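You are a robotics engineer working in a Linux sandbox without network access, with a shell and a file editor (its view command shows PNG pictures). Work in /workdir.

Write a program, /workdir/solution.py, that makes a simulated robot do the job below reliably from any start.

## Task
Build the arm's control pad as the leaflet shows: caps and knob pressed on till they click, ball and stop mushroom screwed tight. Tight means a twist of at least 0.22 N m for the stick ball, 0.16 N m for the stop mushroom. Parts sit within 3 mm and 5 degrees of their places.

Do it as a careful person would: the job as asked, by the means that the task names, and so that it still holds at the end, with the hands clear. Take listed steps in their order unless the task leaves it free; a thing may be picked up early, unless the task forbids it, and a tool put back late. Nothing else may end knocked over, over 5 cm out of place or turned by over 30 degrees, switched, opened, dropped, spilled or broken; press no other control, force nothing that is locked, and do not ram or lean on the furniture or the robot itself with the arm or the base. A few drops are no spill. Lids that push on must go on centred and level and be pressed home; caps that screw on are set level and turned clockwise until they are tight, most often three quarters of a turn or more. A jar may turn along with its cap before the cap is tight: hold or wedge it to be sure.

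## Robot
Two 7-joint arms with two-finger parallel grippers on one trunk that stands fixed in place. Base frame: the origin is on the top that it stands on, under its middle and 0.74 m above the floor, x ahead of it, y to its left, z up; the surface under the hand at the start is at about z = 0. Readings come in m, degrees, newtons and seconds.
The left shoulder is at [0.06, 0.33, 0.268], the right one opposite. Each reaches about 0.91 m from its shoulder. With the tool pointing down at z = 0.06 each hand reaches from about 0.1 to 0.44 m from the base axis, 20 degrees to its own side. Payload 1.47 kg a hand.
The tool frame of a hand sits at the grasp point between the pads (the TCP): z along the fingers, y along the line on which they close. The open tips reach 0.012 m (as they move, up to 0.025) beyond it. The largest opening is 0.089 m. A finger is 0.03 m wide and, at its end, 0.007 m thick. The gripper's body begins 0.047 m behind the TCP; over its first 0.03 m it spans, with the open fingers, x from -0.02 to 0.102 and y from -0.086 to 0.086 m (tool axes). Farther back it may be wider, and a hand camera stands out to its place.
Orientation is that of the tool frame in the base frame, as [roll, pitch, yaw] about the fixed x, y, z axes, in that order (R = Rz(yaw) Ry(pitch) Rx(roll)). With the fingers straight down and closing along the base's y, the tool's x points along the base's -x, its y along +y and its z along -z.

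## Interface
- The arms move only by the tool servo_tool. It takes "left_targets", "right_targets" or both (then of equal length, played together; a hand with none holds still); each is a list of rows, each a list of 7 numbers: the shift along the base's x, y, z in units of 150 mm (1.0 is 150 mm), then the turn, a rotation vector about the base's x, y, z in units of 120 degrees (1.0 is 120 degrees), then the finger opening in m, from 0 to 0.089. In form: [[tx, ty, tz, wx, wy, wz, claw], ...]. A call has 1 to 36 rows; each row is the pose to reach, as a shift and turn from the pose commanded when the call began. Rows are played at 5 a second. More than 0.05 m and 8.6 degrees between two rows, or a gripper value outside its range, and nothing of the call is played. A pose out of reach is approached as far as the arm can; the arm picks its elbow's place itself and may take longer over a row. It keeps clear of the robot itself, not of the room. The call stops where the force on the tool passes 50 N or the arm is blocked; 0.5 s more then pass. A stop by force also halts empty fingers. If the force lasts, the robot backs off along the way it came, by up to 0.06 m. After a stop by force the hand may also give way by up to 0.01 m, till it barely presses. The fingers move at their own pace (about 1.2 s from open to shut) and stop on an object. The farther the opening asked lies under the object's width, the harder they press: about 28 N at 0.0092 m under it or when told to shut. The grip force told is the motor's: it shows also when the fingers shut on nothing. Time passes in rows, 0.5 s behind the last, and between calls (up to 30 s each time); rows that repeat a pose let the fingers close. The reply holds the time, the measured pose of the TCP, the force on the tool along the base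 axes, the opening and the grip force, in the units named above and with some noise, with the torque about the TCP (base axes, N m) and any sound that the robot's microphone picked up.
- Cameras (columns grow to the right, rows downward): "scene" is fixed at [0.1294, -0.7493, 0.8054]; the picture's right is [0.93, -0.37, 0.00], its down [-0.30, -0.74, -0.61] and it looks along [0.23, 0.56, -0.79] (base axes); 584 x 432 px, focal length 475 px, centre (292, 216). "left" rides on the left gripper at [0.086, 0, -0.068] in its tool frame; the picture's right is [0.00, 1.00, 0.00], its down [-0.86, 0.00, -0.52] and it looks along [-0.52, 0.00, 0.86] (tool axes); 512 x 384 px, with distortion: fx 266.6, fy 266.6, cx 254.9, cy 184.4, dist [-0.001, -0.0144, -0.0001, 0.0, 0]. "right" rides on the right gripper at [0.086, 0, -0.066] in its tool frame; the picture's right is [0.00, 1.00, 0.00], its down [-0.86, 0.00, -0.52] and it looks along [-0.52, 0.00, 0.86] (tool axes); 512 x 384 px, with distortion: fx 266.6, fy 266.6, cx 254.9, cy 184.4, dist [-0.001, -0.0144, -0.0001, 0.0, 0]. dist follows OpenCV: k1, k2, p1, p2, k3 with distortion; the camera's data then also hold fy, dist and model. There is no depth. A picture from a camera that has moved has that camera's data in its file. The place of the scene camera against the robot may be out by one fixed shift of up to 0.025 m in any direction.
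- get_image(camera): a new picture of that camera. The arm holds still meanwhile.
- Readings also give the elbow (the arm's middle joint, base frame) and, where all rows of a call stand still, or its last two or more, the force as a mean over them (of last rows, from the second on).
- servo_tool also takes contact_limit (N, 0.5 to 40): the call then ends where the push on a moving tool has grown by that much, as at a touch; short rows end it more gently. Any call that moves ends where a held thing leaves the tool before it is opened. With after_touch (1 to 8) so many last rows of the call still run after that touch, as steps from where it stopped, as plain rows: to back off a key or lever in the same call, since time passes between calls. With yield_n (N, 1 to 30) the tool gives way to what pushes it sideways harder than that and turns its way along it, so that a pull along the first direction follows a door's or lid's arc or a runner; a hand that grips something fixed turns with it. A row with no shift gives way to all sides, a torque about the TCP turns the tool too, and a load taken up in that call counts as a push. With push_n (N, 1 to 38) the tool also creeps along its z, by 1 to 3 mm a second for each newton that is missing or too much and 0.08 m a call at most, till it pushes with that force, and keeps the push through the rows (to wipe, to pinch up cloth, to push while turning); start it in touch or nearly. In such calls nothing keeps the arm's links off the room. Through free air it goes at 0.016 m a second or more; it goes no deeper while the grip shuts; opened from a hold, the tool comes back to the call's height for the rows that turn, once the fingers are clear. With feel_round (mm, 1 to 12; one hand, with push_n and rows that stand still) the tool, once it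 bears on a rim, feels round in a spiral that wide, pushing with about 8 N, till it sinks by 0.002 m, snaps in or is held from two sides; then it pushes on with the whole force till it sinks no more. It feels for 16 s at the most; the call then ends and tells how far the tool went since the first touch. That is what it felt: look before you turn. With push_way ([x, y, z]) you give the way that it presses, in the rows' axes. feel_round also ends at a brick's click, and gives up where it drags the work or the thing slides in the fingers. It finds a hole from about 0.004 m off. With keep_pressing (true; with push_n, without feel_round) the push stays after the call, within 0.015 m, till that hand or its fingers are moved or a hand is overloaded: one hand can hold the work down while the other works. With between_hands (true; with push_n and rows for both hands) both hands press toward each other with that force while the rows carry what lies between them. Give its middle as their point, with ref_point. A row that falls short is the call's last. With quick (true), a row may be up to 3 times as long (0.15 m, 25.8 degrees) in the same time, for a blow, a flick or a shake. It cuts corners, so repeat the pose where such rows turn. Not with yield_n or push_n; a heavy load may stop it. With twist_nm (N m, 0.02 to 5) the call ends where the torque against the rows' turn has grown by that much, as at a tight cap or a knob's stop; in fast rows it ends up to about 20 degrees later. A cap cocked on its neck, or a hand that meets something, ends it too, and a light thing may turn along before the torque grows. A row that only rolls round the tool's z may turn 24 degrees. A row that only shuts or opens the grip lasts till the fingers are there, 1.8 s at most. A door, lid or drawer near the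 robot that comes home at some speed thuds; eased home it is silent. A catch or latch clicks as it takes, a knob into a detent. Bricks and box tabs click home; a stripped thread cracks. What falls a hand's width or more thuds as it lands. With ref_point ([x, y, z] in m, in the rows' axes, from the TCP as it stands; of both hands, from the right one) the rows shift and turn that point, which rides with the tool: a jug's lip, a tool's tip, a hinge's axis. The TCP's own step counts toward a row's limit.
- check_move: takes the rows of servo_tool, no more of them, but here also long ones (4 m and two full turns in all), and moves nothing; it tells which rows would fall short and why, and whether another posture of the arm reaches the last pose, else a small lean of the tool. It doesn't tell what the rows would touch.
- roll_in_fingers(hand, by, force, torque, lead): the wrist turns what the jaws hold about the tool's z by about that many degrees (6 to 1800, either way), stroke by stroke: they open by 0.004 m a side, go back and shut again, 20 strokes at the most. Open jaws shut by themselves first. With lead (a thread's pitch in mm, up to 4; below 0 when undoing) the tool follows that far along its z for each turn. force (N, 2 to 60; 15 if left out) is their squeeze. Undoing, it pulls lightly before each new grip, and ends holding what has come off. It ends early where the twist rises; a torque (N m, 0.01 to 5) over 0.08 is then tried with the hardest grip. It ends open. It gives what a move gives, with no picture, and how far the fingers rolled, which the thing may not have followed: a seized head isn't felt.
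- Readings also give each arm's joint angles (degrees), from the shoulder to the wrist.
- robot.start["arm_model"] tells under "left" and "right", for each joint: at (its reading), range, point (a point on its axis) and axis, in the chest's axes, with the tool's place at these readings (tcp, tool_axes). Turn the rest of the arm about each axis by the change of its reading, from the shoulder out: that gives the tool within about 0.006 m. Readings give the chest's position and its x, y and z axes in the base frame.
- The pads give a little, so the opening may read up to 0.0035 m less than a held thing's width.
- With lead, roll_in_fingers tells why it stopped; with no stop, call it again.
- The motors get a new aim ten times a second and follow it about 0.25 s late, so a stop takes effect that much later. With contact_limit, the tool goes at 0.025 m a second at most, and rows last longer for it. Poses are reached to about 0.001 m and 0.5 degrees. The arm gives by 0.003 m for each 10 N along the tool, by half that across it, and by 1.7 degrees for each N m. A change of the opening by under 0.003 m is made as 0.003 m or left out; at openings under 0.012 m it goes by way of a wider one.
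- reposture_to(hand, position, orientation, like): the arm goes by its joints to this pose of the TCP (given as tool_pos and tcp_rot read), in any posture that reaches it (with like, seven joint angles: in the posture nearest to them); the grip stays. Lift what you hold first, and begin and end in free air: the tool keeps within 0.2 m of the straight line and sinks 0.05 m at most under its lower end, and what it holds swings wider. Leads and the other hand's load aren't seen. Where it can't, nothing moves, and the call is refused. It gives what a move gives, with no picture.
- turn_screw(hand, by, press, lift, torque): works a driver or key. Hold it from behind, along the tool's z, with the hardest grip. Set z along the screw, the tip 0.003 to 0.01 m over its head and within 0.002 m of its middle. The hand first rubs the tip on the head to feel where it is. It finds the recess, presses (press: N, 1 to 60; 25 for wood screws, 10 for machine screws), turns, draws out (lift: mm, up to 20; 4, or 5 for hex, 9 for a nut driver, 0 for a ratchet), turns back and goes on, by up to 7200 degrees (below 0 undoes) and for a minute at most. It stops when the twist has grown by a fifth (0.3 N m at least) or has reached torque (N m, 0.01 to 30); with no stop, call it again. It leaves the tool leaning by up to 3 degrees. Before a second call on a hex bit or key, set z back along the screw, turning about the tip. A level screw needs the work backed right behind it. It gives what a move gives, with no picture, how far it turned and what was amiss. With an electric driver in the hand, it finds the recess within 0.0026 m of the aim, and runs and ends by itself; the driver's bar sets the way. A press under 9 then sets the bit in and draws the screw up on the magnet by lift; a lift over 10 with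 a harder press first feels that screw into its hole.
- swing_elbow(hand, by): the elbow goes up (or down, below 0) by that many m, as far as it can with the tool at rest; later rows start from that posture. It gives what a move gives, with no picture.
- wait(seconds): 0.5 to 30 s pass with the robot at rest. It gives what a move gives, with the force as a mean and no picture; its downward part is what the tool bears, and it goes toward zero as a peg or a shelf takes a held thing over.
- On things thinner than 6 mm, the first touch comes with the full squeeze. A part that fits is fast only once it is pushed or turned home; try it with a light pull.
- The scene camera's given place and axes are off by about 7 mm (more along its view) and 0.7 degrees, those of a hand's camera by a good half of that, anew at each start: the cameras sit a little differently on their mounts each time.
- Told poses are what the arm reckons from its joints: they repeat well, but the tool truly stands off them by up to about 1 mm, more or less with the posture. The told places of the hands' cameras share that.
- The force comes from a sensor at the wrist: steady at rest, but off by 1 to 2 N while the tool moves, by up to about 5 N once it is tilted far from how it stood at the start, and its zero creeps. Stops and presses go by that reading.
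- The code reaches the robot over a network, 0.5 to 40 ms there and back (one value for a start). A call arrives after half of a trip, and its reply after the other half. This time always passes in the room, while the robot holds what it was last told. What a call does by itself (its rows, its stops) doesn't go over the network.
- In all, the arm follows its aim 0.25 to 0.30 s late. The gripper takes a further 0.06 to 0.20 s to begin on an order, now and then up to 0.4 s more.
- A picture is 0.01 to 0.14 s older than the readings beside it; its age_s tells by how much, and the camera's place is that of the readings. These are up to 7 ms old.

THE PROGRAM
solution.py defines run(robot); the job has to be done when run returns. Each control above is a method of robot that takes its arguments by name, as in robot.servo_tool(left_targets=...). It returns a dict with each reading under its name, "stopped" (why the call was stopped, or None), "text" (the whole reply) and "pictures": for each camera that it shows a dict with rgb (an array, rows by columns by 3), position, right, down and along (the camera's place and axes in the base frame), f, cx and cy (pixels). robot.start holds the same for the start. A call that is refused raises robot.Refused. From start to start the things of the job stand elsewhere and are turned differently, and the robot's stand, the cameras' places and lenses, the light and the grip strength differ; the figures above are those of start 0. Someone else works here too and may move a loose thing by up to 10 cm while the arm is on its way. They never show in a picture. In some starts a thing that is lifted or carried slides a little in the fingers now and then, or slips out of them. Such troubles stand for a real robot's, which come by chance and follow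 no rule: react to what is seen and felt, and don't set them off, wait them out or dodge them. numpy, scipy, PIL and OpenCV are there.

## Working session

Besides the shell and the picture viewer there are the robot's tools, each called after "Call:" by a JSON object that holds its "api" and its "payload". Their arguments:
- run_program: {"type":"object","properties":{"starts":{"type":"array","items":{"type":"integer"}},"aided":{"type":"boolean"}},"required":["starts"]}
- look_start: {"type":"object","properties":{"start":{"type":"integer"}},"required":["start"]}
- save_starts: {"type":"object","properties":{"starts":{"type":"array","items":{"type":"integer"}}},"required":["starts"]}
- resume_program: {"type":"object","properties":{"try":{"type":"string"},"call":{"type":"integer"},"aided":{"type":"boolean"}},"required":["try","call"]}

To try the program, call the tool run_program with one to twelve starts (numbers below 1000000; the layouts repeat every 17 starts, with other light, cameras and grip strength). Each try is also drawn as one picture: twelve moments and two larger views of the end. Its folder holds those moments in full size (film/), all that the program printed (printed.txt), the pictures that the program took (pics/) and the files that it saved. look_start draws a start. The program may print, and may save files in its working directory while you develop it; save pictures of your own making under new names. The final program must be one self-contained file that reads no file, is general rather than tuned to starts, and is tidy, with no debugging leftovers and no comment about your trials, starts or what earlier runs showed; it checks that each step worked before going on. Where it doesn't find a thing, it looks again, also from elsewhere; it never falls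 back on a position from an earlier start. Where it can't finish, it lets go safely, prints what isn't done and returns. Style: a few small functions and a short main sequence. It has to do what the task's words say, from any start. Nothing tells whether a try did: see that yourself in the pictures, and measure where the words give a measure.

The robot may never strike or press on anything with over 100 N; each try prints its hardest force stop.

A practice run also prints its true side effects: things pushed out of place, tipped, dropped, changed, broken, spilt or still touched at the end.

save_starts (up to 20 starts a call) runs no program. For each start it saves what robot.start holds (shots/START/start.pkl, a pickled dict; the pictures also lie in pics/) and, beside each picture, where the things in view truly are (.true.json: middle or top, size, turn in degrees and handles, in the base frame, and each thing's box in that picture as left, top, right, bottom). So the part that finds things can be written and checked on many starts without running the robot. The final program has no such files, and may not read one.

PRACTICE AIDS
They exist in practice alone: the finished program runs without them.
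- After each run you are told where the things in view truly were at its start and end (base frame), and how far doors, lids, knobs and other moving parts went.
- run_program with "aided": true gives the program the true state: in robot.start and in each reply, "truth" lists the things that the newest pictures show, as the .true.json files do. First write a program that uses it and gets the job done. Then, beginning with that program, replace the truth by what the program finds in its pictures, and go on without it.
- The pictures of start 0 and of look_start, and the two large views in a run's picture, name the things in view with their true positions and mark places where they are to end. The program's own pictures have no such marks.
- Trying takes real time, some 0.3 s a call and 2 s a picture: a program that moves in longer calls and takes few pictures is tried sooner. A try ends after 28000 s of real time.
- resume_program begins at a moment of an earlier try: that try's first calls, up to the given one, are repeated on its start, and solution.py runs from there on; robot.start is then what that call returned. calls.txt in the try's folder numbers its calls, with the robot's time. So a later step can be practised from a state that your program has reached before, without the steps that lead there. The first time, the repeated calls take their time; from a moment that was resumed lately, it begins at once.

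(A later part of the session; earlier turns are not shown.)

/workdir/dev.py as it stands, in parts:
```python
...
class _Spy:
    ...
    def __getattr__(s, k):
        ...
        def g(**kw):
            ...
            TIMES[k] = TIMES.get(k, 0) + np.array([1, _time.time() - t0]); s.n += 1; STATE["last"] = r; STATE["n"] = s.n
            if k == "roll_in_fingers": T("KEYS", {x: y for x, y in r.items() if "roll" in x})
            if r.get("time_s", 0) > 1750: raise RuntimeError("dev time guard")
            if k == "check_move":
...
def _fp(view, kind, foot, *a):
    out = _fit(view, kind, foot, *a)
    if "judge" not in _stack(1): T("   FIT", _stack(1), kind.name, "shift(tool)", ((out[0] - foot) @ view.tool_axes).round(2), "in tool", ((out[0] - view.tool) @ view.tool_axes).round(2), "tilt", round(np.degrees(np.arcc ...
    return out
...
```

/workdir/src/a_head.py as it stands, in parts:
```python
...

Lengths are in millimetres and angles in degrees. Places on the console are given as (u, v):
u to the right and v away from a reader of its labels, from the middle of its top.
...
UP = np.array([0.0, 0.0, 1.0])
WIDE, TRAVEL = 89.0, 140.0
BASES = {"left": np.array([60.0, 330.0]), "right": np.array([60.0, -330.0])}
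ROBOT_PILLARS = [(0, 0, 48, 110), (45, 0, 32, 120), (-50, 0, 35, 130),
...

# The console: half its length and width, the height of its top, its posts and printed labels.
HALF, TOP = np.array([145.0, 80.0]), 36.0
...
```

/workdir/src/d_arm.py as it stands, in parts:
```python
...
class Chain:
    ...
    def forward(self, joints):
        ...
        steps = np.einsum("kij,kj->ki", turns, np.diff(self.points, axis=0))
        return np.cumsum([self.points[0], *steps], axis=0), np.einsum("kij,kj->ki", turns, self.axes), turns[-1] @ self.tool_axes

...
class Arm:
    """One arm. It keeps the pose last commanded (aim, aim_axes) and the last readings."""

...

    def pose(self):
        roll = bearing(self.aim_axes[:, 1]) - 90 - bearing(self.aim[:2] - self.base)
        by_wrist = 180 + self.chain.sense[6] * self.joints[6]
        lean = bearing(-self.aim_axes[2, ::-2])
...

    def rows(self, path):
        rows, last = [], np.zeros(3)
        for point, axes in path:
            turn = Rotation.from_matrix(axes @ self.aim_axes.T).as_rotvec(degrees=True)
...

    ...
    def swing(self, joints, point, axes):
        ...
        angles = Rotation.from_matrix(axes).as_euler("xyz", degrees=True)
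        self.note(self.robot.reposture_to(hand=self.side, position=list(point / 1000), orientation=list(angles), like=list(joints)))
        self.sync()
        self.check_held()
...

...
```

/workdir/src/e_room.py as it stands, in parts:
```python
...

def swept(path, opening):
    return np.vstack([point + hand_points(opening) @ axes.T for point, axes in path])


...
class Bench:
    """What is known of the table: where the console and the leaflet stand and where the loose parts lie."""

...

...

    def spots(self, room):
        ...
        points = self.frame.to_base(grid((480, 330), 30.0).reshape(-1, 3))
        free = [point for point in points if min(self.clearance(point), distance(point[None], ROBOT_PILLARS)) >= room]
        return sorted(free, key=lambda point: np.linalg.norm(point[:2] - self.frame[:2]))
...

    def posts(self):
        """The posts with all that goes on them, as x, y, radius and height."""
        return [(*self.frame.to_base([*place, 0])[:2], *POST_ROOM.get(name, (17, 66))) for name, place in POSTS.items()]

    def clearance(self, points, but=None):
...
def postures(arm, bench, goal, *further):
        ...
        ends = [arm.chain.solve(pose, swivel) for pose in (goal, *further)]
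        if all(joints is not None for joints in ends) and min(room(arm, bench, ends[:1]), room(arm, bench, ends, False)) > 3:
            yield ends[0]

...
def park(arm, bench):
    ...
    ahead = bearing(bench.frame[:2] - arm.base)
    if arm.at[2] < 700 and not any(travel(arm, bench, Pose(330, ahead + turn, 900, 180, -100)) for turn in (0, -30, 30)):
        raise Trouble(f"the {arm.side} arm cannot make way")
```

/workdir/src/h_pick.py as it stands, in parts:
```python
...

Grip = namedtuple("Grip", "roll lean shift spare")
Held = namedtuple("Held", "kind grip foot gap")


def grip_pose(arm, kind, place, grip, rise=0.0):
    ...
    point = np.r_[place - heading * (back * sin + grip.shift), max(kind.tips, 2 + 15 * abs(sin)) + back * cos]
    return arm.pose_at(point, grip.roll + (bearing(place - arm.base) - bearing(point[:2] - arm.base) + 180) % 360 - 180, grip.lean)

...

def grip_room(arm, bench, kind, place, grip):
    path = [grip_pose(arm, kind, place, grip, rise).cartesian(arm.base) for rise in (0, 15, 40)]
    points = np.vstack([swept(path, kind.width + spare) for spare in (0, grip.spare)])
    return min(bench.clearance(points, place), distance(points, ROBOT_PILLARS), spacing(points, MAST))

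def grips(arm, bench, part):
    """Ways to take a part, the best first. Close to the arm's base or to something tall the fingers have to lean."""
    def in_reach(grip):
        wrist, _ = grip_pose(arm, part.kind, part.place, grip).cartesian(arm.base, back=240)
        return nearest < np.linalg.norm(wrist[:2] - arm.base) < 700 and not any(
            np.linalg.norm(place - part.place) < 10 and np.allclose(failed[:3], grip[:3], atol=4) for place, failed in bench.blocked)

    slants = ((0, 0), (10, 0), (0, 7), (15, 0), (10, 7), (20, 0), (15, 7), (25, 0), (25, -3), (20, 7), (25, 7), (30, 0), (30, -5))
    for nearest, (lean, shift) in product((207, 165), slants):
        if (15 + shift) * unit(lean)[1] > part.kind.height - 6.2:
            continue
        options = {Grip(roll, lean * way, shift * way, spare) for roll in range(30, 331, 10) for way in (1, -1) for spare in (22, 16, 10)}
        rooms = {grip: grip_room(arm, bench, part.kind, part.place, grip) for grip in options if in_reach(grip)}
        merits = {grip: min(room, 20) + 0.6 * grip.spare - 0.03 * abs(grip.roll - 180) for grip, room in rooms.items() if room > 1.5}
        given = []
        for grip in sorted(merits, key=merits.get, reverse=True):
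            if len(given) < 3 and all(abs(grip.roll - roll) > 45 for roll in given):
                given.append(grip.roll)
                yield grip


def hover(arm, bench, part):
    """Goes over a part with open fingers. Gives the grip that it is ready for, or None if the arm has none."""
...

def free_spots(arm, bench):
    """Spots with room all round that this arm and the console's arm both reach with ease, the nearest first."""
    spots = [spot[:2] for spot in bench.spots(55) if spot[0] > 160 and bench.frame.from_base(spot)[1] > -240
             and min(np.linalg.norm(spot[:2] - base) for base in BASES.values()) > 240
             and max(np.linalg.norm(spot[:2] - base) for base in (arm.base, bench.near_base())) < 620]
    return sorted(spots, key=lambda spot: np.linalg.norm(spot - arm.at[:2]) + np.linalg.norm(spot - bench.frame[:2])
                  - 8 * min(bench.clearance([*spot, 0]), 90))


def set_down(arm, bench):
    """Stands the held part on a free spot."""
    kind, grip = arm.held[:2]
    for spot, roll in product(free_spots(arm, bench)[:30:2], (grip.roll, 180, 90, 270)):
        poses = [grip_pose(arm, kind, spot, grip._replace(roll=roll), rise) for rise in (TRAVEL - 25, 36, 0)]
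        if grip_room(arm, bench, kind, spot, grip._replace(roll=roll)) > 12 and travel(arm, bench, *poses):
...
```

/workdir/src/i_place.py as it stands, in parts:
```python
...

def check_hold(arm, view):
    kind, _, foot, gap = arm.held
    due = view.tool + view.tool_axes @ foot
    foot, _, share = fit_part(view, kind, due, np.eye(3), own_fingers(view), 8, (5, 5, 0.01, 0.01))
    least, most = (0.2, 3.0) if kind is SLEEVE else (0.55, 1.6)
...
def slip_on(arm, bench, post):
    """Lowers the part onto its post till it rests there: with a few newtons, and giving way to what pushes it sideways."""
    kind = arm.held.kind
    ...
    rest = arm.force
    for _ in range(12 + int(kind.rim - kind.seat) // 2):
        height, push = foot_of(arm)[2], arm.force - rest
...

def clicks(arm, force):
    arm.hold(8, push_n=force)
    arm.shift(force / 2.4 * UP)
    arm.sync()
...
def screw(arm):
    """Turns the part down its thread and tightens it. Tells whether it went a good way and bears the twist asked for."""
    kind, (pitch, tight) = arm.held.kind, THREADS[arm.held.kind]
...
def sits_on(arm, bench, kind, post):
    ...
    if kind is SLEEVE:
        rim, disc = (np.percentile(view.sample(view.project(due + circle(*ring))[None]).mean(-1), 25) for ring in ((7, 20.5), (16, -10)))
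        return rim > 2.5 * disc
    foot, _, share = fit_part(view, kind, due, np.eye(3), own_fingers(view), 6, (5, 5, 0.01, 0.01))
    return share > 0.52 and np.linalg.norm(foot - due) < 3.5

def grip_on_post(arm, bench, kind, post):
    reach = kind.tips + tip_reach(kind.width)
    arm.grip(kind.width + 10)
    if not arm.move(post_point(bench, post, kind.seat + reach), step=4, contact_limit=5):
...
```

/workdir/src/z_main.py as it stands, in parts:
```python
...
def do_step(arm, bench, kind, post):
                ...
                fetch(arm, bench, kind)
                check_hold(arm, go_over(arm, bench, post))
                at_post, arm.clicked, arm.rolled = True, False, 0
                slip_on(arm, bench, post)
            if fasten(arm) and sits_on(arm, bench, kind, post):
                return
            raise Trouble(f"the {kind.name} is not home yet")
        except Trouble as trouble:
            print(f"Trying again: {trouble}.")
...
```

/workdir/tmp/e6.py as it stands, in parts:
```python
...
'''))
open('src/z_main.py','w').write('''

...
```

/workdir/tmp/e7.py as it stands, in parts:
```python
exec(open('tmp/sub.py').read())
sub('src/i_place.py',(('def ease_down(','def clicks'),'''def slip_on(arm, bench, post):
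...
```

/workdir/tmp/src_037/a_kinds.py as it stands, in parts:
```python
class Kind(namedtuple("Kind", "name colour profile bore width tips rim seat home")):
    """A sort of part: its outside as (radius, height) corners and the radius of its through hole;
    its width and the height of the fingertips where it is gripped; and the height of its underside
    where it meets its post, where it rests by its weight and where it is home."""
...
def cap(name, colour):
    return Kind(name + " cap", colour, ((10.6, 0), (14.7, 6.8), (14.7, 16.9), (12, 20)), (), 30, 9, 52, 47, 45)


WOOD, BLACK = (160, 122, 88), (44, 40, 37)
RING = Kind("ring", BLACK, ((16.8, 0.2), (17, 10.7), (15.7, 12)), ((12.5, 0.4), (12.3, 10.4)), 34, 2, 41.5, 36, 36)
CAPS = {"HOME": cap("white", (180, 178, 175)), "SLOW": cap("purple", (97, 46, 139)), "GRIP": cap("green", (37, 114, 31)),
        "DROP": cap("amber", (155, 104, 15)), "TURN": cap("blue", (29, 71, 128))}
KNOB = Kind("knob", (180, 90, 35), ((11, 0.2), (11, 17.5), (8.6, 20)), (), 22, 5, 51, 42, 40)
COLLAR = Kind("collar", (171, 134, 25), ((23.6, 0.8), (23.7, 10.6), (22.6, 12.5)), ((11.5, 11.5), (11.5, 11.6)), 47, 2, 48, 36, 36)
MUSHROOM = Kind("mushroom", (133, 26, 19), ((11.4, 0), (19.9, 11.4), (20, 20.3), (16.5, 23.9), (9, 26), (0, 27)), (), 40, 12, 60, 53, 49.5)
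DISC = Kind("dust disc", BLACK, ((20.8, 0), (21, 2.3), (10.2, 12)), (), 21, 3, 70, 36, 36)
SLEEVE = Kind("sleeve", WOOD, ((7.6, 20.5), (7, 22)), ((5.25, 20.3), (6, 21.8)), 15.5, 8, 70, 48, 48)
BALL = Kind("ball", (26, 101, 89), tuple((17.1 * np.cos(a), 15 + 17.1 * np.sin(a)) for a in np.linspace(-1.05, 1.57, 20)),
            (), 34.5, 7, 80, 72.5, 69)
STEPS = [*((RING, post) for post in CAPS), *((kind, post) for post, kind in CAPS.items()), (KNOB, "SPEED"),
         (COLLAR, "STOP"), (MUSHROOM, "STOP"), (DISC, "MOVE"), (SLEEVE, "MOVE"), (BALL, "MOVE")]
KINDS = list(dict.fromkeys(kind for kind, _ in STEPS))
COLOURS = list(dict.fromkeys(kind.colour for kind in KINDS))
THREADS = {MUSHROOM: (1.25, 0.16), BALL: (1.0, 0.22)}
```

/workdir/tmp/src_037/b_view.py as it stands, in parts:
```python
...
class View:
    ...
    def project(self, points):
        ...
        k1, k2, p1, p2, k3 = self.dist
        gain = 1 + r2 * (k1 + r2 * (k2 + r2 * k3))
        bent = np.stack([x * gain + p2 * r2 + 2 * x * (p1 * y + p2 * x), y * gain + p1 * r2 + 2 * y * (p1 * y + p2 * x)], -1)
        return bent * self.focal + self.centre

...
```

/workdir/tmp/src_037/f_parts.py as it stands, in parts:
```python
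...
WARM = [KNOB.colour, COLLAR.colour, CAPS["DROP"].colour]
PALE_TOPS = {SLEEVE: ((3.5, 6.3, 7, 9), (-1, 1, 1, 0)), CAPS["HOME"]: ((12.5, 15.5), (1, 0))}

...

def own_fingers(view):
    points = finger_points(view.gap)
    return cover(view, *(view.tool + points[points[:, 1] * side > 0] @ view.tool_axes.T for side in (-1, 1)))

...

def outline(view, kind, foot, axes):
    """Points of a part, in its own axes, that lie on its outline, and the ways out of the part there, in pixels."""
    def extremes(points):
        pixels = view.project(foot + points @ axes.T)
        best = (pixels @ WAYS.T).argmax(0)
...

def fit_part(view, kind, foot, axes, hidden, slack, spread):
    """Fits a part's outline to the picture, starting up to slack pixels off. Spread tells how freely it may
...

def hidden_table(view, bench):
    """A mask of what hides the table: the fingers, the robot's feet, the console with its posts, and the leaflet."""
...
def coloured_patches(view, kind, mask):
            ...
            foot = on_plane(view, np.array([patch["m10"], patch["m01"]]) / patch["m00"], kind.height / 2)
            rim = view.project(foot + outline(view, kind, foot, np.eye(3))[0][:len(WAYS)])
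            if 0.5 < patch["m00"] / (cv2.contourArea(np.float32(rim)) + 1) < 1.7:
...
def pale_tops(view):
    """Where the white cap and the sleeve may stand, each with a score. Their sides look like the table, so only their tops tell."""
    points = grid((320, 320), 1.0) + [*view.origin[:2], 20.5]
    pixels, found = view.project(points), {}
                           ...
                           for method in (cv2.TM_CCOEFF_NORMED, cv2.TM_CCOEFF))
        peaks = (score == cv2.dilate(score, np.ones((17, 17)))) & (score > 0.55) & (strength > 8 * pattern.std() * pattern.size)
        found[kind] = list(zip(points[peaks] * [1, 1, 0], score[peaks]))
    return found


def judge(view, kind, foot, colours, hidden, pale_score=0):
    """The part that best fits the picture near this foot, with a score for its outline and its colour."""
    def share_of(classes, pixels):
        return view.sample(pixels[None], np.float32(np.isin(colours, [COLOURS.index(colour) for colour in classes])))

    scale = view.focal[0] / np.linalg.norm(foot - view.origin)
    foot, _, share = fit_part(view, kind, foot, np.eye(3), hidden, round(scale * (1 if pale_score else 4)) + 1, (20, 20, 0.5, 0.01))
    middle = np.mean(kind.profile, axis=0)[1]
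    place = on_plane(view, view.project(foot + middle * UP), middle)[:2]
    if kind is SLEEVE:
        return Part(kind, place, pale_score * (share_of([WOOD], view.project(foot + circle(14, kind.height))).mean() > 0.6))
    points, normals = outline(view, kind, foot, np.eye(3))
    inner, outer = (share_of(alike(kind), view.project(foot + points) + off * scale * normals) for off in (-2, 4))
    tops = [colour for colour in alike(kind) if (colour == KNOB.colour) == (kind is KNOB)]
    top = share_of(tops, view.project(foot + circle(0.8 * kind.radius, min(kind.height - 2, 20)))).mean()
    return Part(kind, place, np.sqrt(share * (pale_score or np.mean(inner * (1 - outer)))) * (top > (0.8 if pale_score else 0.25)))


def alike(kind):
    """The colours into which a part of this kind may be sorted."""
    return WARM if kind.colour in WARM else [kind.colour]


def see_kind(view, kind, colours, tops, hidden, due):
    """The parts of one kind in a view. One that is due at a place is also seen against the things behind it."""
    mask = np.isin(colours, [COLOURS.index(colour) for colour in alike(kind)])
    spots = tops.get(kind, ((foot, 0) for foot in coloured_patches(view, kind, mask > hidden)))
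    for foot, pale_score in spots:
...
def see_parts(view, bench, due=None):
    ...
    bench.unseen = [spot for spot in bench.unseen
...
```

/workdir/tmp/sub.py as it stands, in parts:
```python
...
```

View /workdir/tmp/a.png

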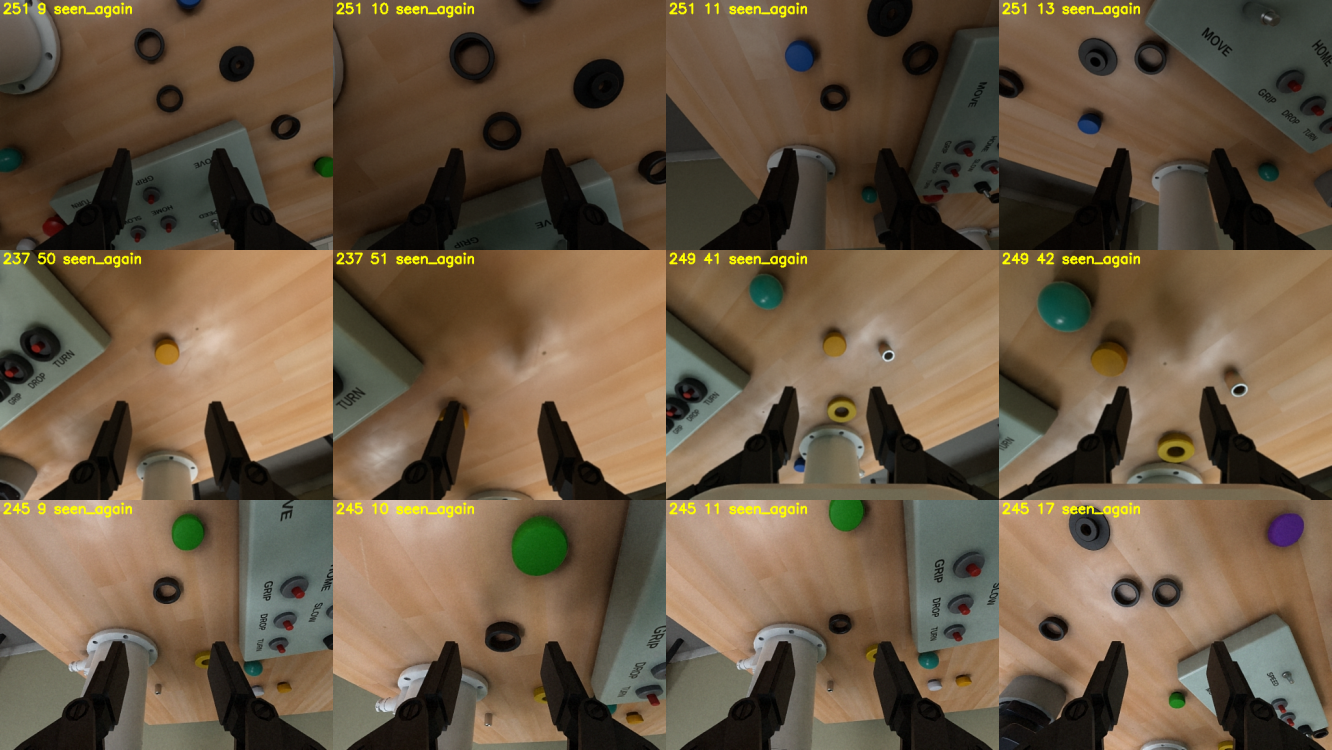

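```bash
cd /workdir; cp -r src tmp/src_039; awk 'length>120 {c[FILENAME]++} END {for (f in c) print f, c[f]}' src/*.py; python3 -m pyflakes --version; python3 -m black --version; python3 --version; python3 - <<'E'
import ast,re,glob
s=''.join(open(f).read() for f in sorted(glob.glob('/workdir/src/*.py'))); t=ast.parse(s)
names=[n.name for n in ast.walk(t) if isinstance(n,(ast.FunctionDef,ast.ClassDef))]+[x.id for n in t.body if isinstance(n,ast.Assign) for x in ast.walk(n.targets[0]) if isinstance(x,ast.Name)]
print([n for n in names if len(re.findall(r'\b'+n+r'\b',s))<2]); print(len(names))
print([(n.name,n.end_lineno-n.lineno+1) for n in ast.walk(t) if isinstance(n,ast.FunctionDef) and n.end_lineno-n.lineno>18])
E
grep -h "" runs/039_start251/trace.txt | sed -n '/STEP dust/,/STEP sleeve/p' | grep -v " J " | cut -c1-110 | head -22
```

```text
src/d_arm.py 2
src/i_place.py 3
src/h_pick.py 5
src/e_room.py 2
src/f_parts.py 8
src/b_view.py 1
src/a_kinds.py 4
Python 3.13.15
['run']
171
[('guess_consoles', 20), ('fit_part', 37), ('search', 20), ('do_step', 20)]
==== STEP dust disc MOVE [ 309.25  174.16 -135.95]
427 647 l fetch/take_any/hover T [-62.2 -18.4 141.4] f [ 0.4  0.5 -0.6] tz -0.01 g 51.7 tilt 0.0  
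428 649 l fetch/take_any/hover T [-167.3 -147.   139.9] f [ 0.1  0.7 -0.9] tz -0.01 g 51.7 tilt 0.1  
429 650 l take_any/hover/grip T [-167.4 -147.   139.8] f [ 0.1  0.8 -0.6] tz -0.01 g 42.5 tilt 0.0  left joint
430 LOOK 80 take_any/take/seen_again
431 652 l fetch/take_any/take T [-166.4 -146.7   64.6] f [-0.   0.5 -0.6] tz -0.01 g 42.5 tilt 0.1  left joint
432 LOOK 81 take_any/take/seen_again
433 656 l fetch/take_any/take T [-166.9 -146.    28.6] f [ 0.5  0.4 -0.6] tz -0.02 g 42.5 tilt 0.0 contact=5  
434 657 l take_any/take/grip T [-166.9 -146.    28.7] f [ 0.5  0.4 -0.4] tz -0.01 g 21.1 tilt 0.0  left joints
435 658 l take_any/take/lift F [-166.6 -146.7  111.4] f [ 0.9  0.9 -1.1] tz -0.02 g 21.1 tilt 0.0  left joints
436 660 l go_over F [-152.6 -110.8  112.1] f [ 0.4  0.6 -0.1] tz -0.01 g 5.1 tilt 0.2 stopped (): the held thi
PRINT > ['heard: thud'] at [-153. -111.  112.]
PRINT Trying again: the dust disc is no longer in the fingers.
437 663 l fetch/search/grip T [-152.7 -110.2  140.8] f [ 0.3  0.4 -0.3] tz -0.02 g 88.7 tilt 0.2  left joints 
438 664 l fetch/search T [-173.8 -102.3  220.1] f [ 0.1  0.6 -0.9] tz -0.03 g 88.7 tilt 0.3  
439 LOOK 82 fetch/search
440 666 l fetch/take_any/hover T [-158.2 -119.3  140.3] f [ 0.9 -0.1 -0.6] tz -0.01 g 88.7 tilt 0.1  
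441 668 l take_any/hover/grip T [-157.9 -119.5  139.8] f [ 0.3  0.3 -0.6] tz -0.01 g 43.2 tilt 0.1  left joint
442 LOOK 83 take_any/take/seen_again
443 670 l fetch/take_any/take T [-156.3 -119.6   65. ] f [ 1.  -0.2 -0.4] tz -0.01 g 43.2 tilt 0.1  left joint
444 LOOK 84 take_any/take/seen_again
445 674 l fetch/take_any/take T [-157.3 -120.    27.8] f [ 0.6 -0.2 -0.1] tz -0.01 g 43.2 tilt 0.0 contact=5  
python3.13: No module named pyflakes
python3.13: No module named black
```

```bash
cd /workdir; export OMP_NUM_THREADS=1; cat > tmp/t35.py <<'E'
exec(open('tmp/common.py').read())
import hashlib
out=[]
for r in ('039_start245','039_start251'):
    V,f=load(r); B=mkbench(V,f); B.unseen=B.spots(15)
    for v in V[1:60:4]:
        out.append([(p.kind.name,p.place.round(3).tolist(),round(float(p.score),3)) for p in see_parts(v,B)])
    out.append(len(B.unseen)); out.append(np.round(locate_console(V[3],f._replace(x=f.x+30)),3).tolist())
    for p in B.parts[:5]:
        a=Arm.__new__(Arm); a.base=B.near_base(); out.append([tuple(g) for g in islice(grips(a,B,p),4)])
print(hashlib.md5(repr(out).encode()).hexdigest(),len(repr(out)))
E
python3 tmp/t35.py; awk 'length>120 {print FILENAME": "FNR}' src/*.py | tr '\n' ' '
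```

```text
5ab950a6de8c8ca3dedfd52b3ddeedc9 4980
src/a_kinds.py: 23 src/a_kinds.py: 26 src/a_kinds.py: 27 src/a_kinds.py: 30 src/b_view.py: 30 src/d_arm.py: 34 src/d_arm.py: 147 src/e_room.py: 101 src/e_room.py: 154 src/f_parts.py: 93 src/f_parts.py: 146 src/f_parts.py: 154 src/f_parts.py: 165 src/f_parts.py: 169 src/f_parts.py: 174 src/f_parts.py: 208 src/f_parts.py: 219 src/h_pick.py: 15 src/h_pick.py: 33 src/h_pick.py: 35 src/h_pick.py: 39 src/h_pick.py: 41 src/i_place.py: 41 src/i_place.py: 76 src/i_place.py: 118 
```

```bash
cd /workdir; export OMP_NUM_THREADS=1; cat > tmp/e1.py <<'E'
exec(open('tmp/sub.py').read())
sub('src/a_head.py',
('''WIDE, TRAVEL = 89.0, 140.0
BASES''','''WIDE = 89.0  # the largest opening of the fingers
TRAVEL = 140.0  # the height at which a hand carries a part

# The robot: where its arms stand, its feet as (x, y, radius, height) and its mast as balls (x, y, z, radius).
BASES'''),
('''# The console: half its length and width, the height of its top, its posts and printed labels.''',
 '''# The console: half its length and width, the height of its top, its posts (with the radius and height
# that the tall ones take up) and its printed labels.'''))
sub('src/a_kinds.py',
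(('WOOD, BLACK =','STEPS ='),'''WOOD, BLACK = (160, 122, 88), (44, 40, 37)
RING = Kind("ring", BLACK, ((16.8, 0.2), (17, 10.7), (15.7, 12)), ((12.5, 0.4), (12.3, 10.4)),
            width=34, tips=2, rim=41.5, seat=36, home=36)
CAPS = {"HOME": cap("white", (180, 178, 175)), "SLOW": cap("purple", (97, 46, 139)),
        "GRIP": cap("green", (37, 114, 31)), "DROP": cap("amber", (155, 104, 15)), "TURN": cap("blue", (29, 71, 128))}
KNOB = Kind("knob", (180, 90, 35), ((11, 0.2), (11, 17.5), (8.6, 20)), (),
            width=22, tips=5, rim=51, seat=42, home=40)
COLLAR = Kind("collar", (171, 134, 25), ((23.6, 0.8), (23.7, 10.6), (22.6, 12.5)), ((11.5, 11.5), (11.5, 11.6)),
              width=47, tips=2, rim=48, seat=36, home=36)
MUSHROOM = Kind("mushroom", (133, 26, 19), ((11.4, 0), (19.9, 11.4), (20, 20.3), (16.5, 23.9), (9, 26), (0, 27)), (),
                width=40, tips=12, rim=60, seat=53, home=49.5)
DISC = Kind("dust disc", BLACK, ((20.8, 0), (21, 2.3), (10.2, 12)), (),
            width=21, tips=3, rim=70, seat=36, home=36)
SLEEVE = Kind("sleeve", WOOD, ((7.6, 20.5), (7, 22)), ((5.25, 20.3), (6, 21.8)),
              width=15.5, tips=8, rim=70, seat=48, home=48)
SPHERE = tuple((17.1 * np.cos(angle), 15 + 17.1 * np.sin(angle)) for angle in np.linspace(-1.05, 1.57, 20))
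BALL = Kind("ball", (26, 101, 89), SPHERE, (),
            width=34.5, tips=7, rim=80, seat=72.5, home=69)

# The leaflet's steps, as the part and the post that it goes on.
'''),
('''    return Kind(name + " cap", colour, ((10.6, 0), (14.7, 6.8), (14.7, 16.9), (12, 20)), (), 30, 9, 52, 47, 45)''',
'''    return Kind(f"{name} cap", colour, ((10.6, 0), (14.7, 6.8), (14.7, 16.9), (12, 20)), (),
                width=30, tips=9, rim=52, seat=47, home=45)'''),
('''    """A sort of part: its outside as (radius, height) corners and the radius of its through hole;
    its width''','''    """A sort of part: its outside and its through hole as (radius, height) corners;
    its width'''),
('BALL: (1.0, 0.22)}','BALL: (1.0, 0.22)}  # the pitch, and the twist in N m that counts as tight'))
sub('src/b_view.py',
('''        bent = np.stack([x * gain + p2 * r2 + 2 * x * (p1 * y + p2 * x), y * gain + p1 * r2 + 2 * y * (p1 * y + p2 * x)], -1)
        return bent * self.focal + self.centre''','''        gain = gain + 2 * (p1 * y + p2 * x)
        return np.stack([x * gain + p2 * r2, y * gain + p1 * r2], -1) * self.focal + self.centre'''),
('''        gain = 1 + r2 * (k1 + r2 * (k2 + r2 * k3))
        gain = gain + 2 * (p1 * y + p2 * x)''','''        gain = 1 + r2 * (k1 + r2 * (k2 + r2 * k3)) + 2 * (p1 * y + p2 * x)'''))
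sub('src/d_arm.py',
('''        return np.cumsum([self.points[0], *steps], axis=0), np.einsum("kij,kj->ki", turns, self.axes), turns[-1] @ self.tool_axes''',
'''        points = np.cumsum([self.points[0], *steps], axis=0)
        return points, np.einsum("kij,kj->ki", turns, self.axes), turns[-1] @ self.tool_axes'''),
('''        self.note(self.robot.reposture_to(hand=self.side, position=list(point / 1000), orientation=list(angles), like=list(joints)))''',
'''        self.note(self.robot.reposture_to(hand=self.side, position=list(point / 1000), orientation=list(angles),
                                          like=list(joints)))'''),
('''    """One arm. It keeps the pose last commanded (aim, aim_axes) and the last readings."""''',
'''    """One arm. It keeps the pose last commanded (aim, aim_axes), the last readings, the part that it holds,
    and whether that part has clicked and how far it has been rolled."""'''),
('''    def rows(self, path):
''','''    def rows(self, path):
        """The targets of servo_tool for (point, axes) rows."""
'''),
('''    def pose(self):
''','''    def pose(self):
        """The pose last commanded, with the roll counted as the wrist is wound."""
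'''))
sub('src/e_room.py',
('''        free = [point for point in points if min(self.clearance(point), distance(point[None], ROBOT_PILLARS)) >= room]''',
'''        free = [point for point in points if min(self.clearance(point), distance(point[None], ROBOT_PILLARS)) >= room]'''),
('''        return [(*self.frame.to_base([*place, 0])[:2], *POST_ROOM.get(name, (17, 66))) for name, place in POSTS.items()]''',
'''        return [(*self.frame.to_base([*place, 0])[:2], *POST_ROOM.get(name, (17, 66)))
                for name, place in POSTS.items()]'''),
('''    """What is known of the table: where the console and the leaflet stand and where the loose parts lie."""''',
'''    """What is known of the table: where the console and the leaflet stand, where the loose parts lie,
    which spots are still to be looked at, and which grips were blocked."""'''),
('''        if all(joints is not None for joints in ends) and min(room(arm, bench, ends[:1]), room(arm, bench, ends, False)) > 3:
            yield ends[0]''','''        if any(joints is None for joints in ends):
            continue
        if min(room(arm, bench, ends[:1]), room(arm, bench, ends, with_hand=False)) > 3:
            yield ends[0]'''),
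('''    if arm.at[2] < 700 and not any(travel(arm, bench, Pose(330, ahead + turn, 900, 180, -100)) for turn in (0, -30, 30)):''',
'''    goals = (Pose(330, ahead + turn, 900, 180, -100) for turn in (0, -30, 30))
    if arm.at[2] < 700 and not any(travel(arm, bench, goal) for goal in goals):'''),
('''def swept(path, opening):
''','''def swept(path, opening):
    """The hand's points along (point, axes) rows."""
'''))
sub('src/f_parts.py',
(('def fit_part','def hidden_table'),'''def common_offsets(sharp, normals, reach):
    """The offsets along the normals, and their weights, if the whole outline is shifted onto the sharpest edges."""
    shifts = grid((reach, reach), 0.5)[..., :2].reshape(-1, 2)
    shifts = shifts[np.linalg.norm(shifts, axis=1) <= reach]
    columns = np.round(2 * (shifts @ normals.T + reach)).astype(int)
    return normals @ shifts[np.sqrt(sharp)[np.arange(len(sharp)), columns].sum(1).argmax()], np.ones(len(sharp))


def own_offsets(steps, sharp):
    """The offset of the sharpest edge along each normal, and how sharp it is."""
    best = sharp[:, 1:-1].argmax(1) + 1
    before, peak, after = (sharp[np.arange(len(sharp)), best + k] for k in (-1, 0, 1))
    fraction = (before - after) / np.minimum(4 * (before - 2 * peak + after), -1e-6)
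    return steps[best] + np.clip(fraction, -0.5, 0.5), peak


def fit_part(view, kind, foot, hidden, slack, spread):
    """Fits an upright part's outline to the picture, starting up to slack pixels off. Spread tells how
    freely it may shift along x, y and z. Gives its foot and the share of the outline that was found."""
    def errors(x):
        off = ((view.project(foot + x[:3] + points) - pixels) * normals).sum(1) + x[3] - offsets
        return np.r_[off * weights, x / [*spread, 0.25] * 0.4]

    x, fit = np.zeros(4), None
    for reach in (slack, 2, 2):
        points, normals = outline(view, kind, foot + x[:3])
        pixels = view.project(foot + x[:3] + points)
        shown = view.inside(pixels, 3) & (view.sample(pixels[None], hidden)[0] < 0.5)
        if shown.mean() < 0.25:
            return foot, 0.0
        points, normals, pixels = points[shown], normals[shown], pixels[shown]
        steps, sharp = edges(view, pixels, normals, reach)
        if fit is None:
            offsets, weights = common_offsets(sharp, normals, reach)
        else:
            offsets, peak = own_offsets(steps, sharp)
            weights = np.minimum(peak / (np.median(peak) + 1e-6), 1)
        fit = least_squares(errors, x, loss="soft_l1", f_scale=0.25, xtol=1e-3)
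        x = fit.x
    return foot + x[:3], np.mean((np.abs(fit.fun[:-4]) < 0.6 * weights) & (peak > 2))


'''),
('''def outline(view, kind, foot, axes):
    """Points of a part, in its own axes, that lie on its outline, and the ways out of the part there, in pixels."""
    def extremes(points):
        pixels = view.project(foot + points @ axes.T)''','''def outline(view, kind, foot):
    """Points of a part, from its foot, that lie on its outline, and the ways out of the part there, in pixels."""
    def extremes(points):
        pixels = view.project(foot + points)'''),
('outline(view, kind, foot, np.eye(3))','outline(view, kind, foot)'),
('''PALE_TOPS = {''','''# The tops of the pale parts: how bright they look (-1 to 1) at some radii.
PALE_TOPS = {'''),
('''def own_fingers(view):
''','''def own_fingers(view):
    """A mask of the pixels that the fingers hide."""
'''),
('''    """Where the white cap and the sleeve may stand, each with a score. Their sides look like the table, so only their tops tell."""''',
'''    """Where the white cap and the sleeve may stand, each with a score.
    Their sides look like the table, so only their tops tell."""'''),
('''        peaks = (score == cv2.dilate(score, np.ones((17, 17)))) & (score > 0.55) & (strength > 8 * pattern.std() * pattern.size)
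''','''        peaks = (score == cv2.dilate(score, np.ones((17, 17)))) & (score > 0.55)
        peaks &= strength > 8 * pattern.std() * pattern.size
'''),
(('def judge','def alike'),'''def judge(view, kind, foot, colours, hidden, pale_score=0):
    """The part that best fits the picture near this foot, with a score for its outline and its colour."""
    def share_of(classes, pixels):
        return view.sample(pixels[None], np.float32(having(colours, classes)))

    scale = view.focal[0] / np.linalg.norm(foot - view.origin)
    foot, share = fit_part(view, kind, foot, hidden, round(scale * (1 if pale_score else 4)) + 1, (20, 20, 0.5))
    middle = np.mean(kind.profile, axis=0)[1]
    place = on_plane(view, view.project(foot + middle * UP), middle)[:2]
    if kind is SLEEVE:
        alone = share_of([WOOD], view.project(foot + circle(14, kind.height))).mean() > 0.6
        return Part(kind, place, pale_score * alone)
    points, normals = outline(view, kind, foot)
    inner, outer = (share_of(alike(kind), view.project(foot + points) + off * scale * normals) for off in (-2, 4))
    tops = [colour for colour in alike(kind) if (colour == KNOB.colour) == (kind is KNOB)]
    top = share_of(tops, view.project(foot + circle(0.8 * kind.radius, min(kind.height - 2, 20)))).mean()
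    score = np.sqrt(share * (pale_score or np.mean(inner * (1 - outer))))
    return Part(kind, place, score if top > (0.8 if pale_score else 0.25) else 0.0)


def having(colours, classes):
    """A mask of the pixels that were sorted into one of these colours."""
    return np.isin(colours, [COLOURS.index(colour) for colour in classes])


'''),
('''    mask = np.isin(colours, [COLOURS.index(colour) for colour in alike(kind)])
    spots = tops.get(kind, ((foot, 0) for foot in coloured_patches(view, kind, mask > hidden)))''',
'''    spots = tops.get(kind, ((foot, 0) for foot in coloured_patches(view, kind, having(colours, alike(kind)) > hidden)))'''),
('''    bench.parts = distinct([part._replace(score=part.score * 200 / np.linalg.norm([*part.place, 0] - view.origin)) for part in seen]
                           + [part._replace(score=0.9 * part.score) for part in bench.parts])''',
'''    fresh = [part._replace(score=part.score * 200 / np.linalg.norm([*part.place, 0] - view.origin)) for part in seen]
    bench.parts = distinct(fresh + [part._replace(score=0.9 * part.score) for part in bench.parts])'''),
('''        if all(np.linalg.norm(part.place - other.place) > 0.9 * (part.kind.radius + other.kind.radius) for other in kept):''',
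'''        if all(np.linalg.norm(part.place - other.place) > 0.9 * (part.kind.radius + other.kind.radius)
               for other in kept):'''))
sub('src/h_pick.py',
('''Grip = namedtuple("Grip", "roll lean shift spare")
Held = namedtuple("Held", "kind grip foot gap")
''','''# A grip: the tool's roll and lean, how far off the fingers' middle the part is, and how much wider than it they open.
Grip = namedtuple("Grip", "roll lean shift spare")
# A part in the fingers: its foot in the tool's axes, and the opening that it leaves.
Held = namedtuple("Held", "kind grip foot gap")
SLANTS = ((0, 0), (10, 0), (0, 7), (15, 0), (10, 7), (20, 0), (15, 7), (25, 0), (25, -3), (20, 7), (25, 7),
          (30, 0), (30, -5))
'''),
('''    return arm.pose_at(point, grip.roll + (bearing(place - arm.base) - bearing(point[:2] - arm.base) + 180) % 360 - 180, grip.lean)''',
'''    aside = (bearing(place - arm.base) - bearing(point[:2] - arm.base) + 180) % 360 - 180
    return arm.pose_at(point, grip.roll + aside, grip.lean)'''),
('''def grip_room(arm, bench, kind, place, grip):
''','''def grip_room(arm, bench, kind, place, grip):
    """How far the hand stays from all other things while it takes a part in this way."""
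'''),
(('def grips(arm','def hover(arm'),'''def grips(arm, bench, part):
    """Ways to take a part, the best first. Close to the arm's base or to something tall the fingers have to lean."""
    def in_reach(grip):
        wrist, _ = grip_pose(arm, part.kind, part.place, grip).cartesian(arm.base, back=240)
        return nearest < np.linalg.norm(wrist[:2] - arm.base) < 700 and not bench.was_blocked(part, grip)

    for nearest, (lean, shift) in product((207, 165), SLANTS):
        if (15 + shift) * unit(lean)[1] > part.kind.height - 6.2:
            continue
        options = {Grip(roll, lean * way, shift * way, spare)
                   for roll, way, spare in product(range(30, 331, 10), (1, -1), (22, 16, 10))}
        rooms = {grip: grip_room(arm, bench, part.kind, part.place, grip) for grip in options if in_reach(grip)}
        merits = {grip: min(free, 20) + 0.6 * grip.spare - 0.03 * abs(grip.roll - 180)
                  for grip, free in rooms.items() if free > 1.5}
        given = []
        for grip in sorted(merits, key=merits.get, reverse=True):
            if len(given) < 3 and all(abs(grip.roll - roll) > 45 for roll in given):
                given.append(grip.roll)
                yield grip


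'''),
(('def free_spots','def set_down'),'''def free_spots(arm, bench):
    """Spots with room all round that this arm and the console's arm both reach with ease, the best first."""
    def cost(spot):
        way = np.linalg.norm(spot[:2] - arm.at[:2]) + np.linalg.norm(spot[:2] - bench.frame[:2])
        unknown = any(np.linalg.norm(spot - other) < 70 for other in bench.unseen)
        return way - 8 * min(bench.clearance(spot), 90) + 400 * unknown

    spots = [spot for spot in bench.spots(55) if spot[0] > 160 and bench.frame.from_base(spot)[1] > -240
             and min(np.linalg.norm(spot[:2] - base) for base in BASES.values()) > 240
             and max(np.linalg.norm(spot[:2] - base) for base in (arm.base, bench.near_base())) < 620]
    return [spot[:2] for spot in sorted(spots, key=cost)]


'''))
sub('src/e_room.py',('''    def posts(self):''','''    def was_blocked(self, part, grip):
        return any(np.linalg.norm(place - part.place) < 10 and np.allclose(failed[:3], grip[:3], atol=2)
                   for place, failed in self.blocked)

    def posts(self):'''))
sub('src/i_place.py',
('''def check_hold(arm, view):
''','''def check_hold(arm, view):
    """Measures where the part sits in the fingers, and makes sure that it has not slid."""
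'''),
('foot, _, share = fit_part(view, kind, due, np.eye(3), own_fingers(view), 8, (5, 5, 0.01, 0.01))','foot, share = fit_part(view, kind, due, own_fingers(view), 8, (5, 5, 0.01))'),
('foot, _, share = fit_part(view, kind, due, np.eye(3), own_fingers(view), 6, (5, 5, 0.01, 0.01))','foot, share = fit_part(view, kind, due, own_fingers(view), 6, (5, 5, 0.01))'),
('''    """Lowers the part onto its post till it rests there: with a few newtons, and giving way to what pushes it sideways."""''',
'''    """Lowers the part onto its post till it rests there, with a few newtons and giving way to sideways pushes."""'''),
('range(12 + int','range(16 + int'),
('''def clicks(arm, force):
''','''def clicks(arm, force):
    """Pushes down with this force and eases off. Tells whether a click has been heard."""
'''),
('''    """Turns the part down its thread and tightens it. Tells whether it went a good way and bears the twist asked for."""''',
'''    """Turns the part down its thread and tightens it. Tells whether it went in and bears the twist asked for."""'''),
('''        rim, disc = (np.percentile(view.sample(view.project(due + circle(*ring))[None]).mean(-1), 25) for ring in ((7, 20.5), (16, -10)))
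''','''        rim, disc = (np.percentile(view.sample(view.project(due + ring)[None]).mean(-1), 25)
                     for ring in (circle(7, 20.5), circle(16, -10)))
'''),
('''def grip_on_post(arm, bench, kind, post):
''','''def grip_on_post(arm, bench, kind, post):
    """Takes hold again of a part that sits on its post."""
'''))
sub('src/z_main.py',
('''                check_hold(arm, go_over(arm, bench, post))
                at_post, arm.clicked, arm.rolled = True, False, 0
''','''                at_post, arm.clicked, arm.rolled = True, False, 0
                check_hold(arm, go_over(arm, bench, post))
'''),
('except Trouble as trouble:','except (Trouble, arm.robot.Refused) as trouble:'))
sub('dev.py',('''"tilt", round(np.degrees(np.arccos(min(1, out[1][2, 2]))), 1), "share", round(out[2], 2))''','''"share", round(out[1], 2))'''),
('''            if k == "roll_in_fingers": T("KEYS", {x: y for x, y in r.items() if "roll" in x})
''',''))
E
python3 tmp/e1.py;  awk 'length>120 {print FILENAME": "FNR}' src/*.py; python3 tmp/t35.py; cp -r src tmp/src_new; python3 - <<'E'
import re
s=open('/workdir/tmp/t35.py').read().replace("print(hashlib","pickle.dump(out,open(sys.argv[1],'wb')); print(hashlib")
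open('/workdir/tmp/t35.py','w').write(s)
E
python3 tmp/t35.py tmp/new.pkl; sed 's#/workdir/src/#/workdir/tmp/src_039/#' tmp/common.py > tmp/common_old.py; sed 's#common.py#common_old.py#' tmp/t35.py > tmp/t35o.py; python3 tmp/t35o.py tmp/old.pkl; python3 - <<'E'
import pickle,numpy as np
a,b=[pickle.load(open(f'/workdir/tmp/{n}.pkl','rb')) for n in ('old','new')]
for x,y in zip(a,b):
    if x!=y:
        if isinstance(x,list) and x and isinstance(x[0],tuple) and isinstance(x[0][0],str):
            print(len(x),len(y),round(max(np.abs(np.subtract(p[1],q[1])).max() for p,q in zip(x,y)),3),round(max(abs(p[2]-q[2]) for p,q in zip(x,y)),3),end=' | ')
        else: print(x,y)
E
```

```text
d79523fc347e99d417a532bf1a2046dc 4979
d79523fc347e99d417a532bf1a2046dc 4979
5ab950a6de8c8ca3dedfd52b3ddeedc9 4980
4 4 0.001 0.0 | 4 4 0.001 0.0 | 
```

```bash
cd /workdir; export OMP_NUM_THREADS=1; cat > tmp/e1.py <<'E'
exec(open('tmp/sub.py').read())
sub('src/a_head.py',('''Lengths are in millimetres''','''The arm nearer to the console reads its printed labels to locate it and to calibrate its camera. Then,
step by step, it looks for the part, takes it, checks it in the fingers, slips it onto its post, presses
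or screws it home and looks at the result. The other arm brings over what the first cannot reach.

Lengths are in millimetres'''))
E
python3 tmp/e1.py; ./build.sh; python3 tmp/t24.py "range(0,34,3)" | grep -c '!!'; for n in 300 301 302 303 304 305 306 307 308 309 310 311; do echo -n "$n:$((n%17)) "; done
```

```text
1364 solution.py
0
300:11 301:12 302:13 303:14 304:15 305:16 306:0 307:1 308:2 309:3 310:4 311:5 
```

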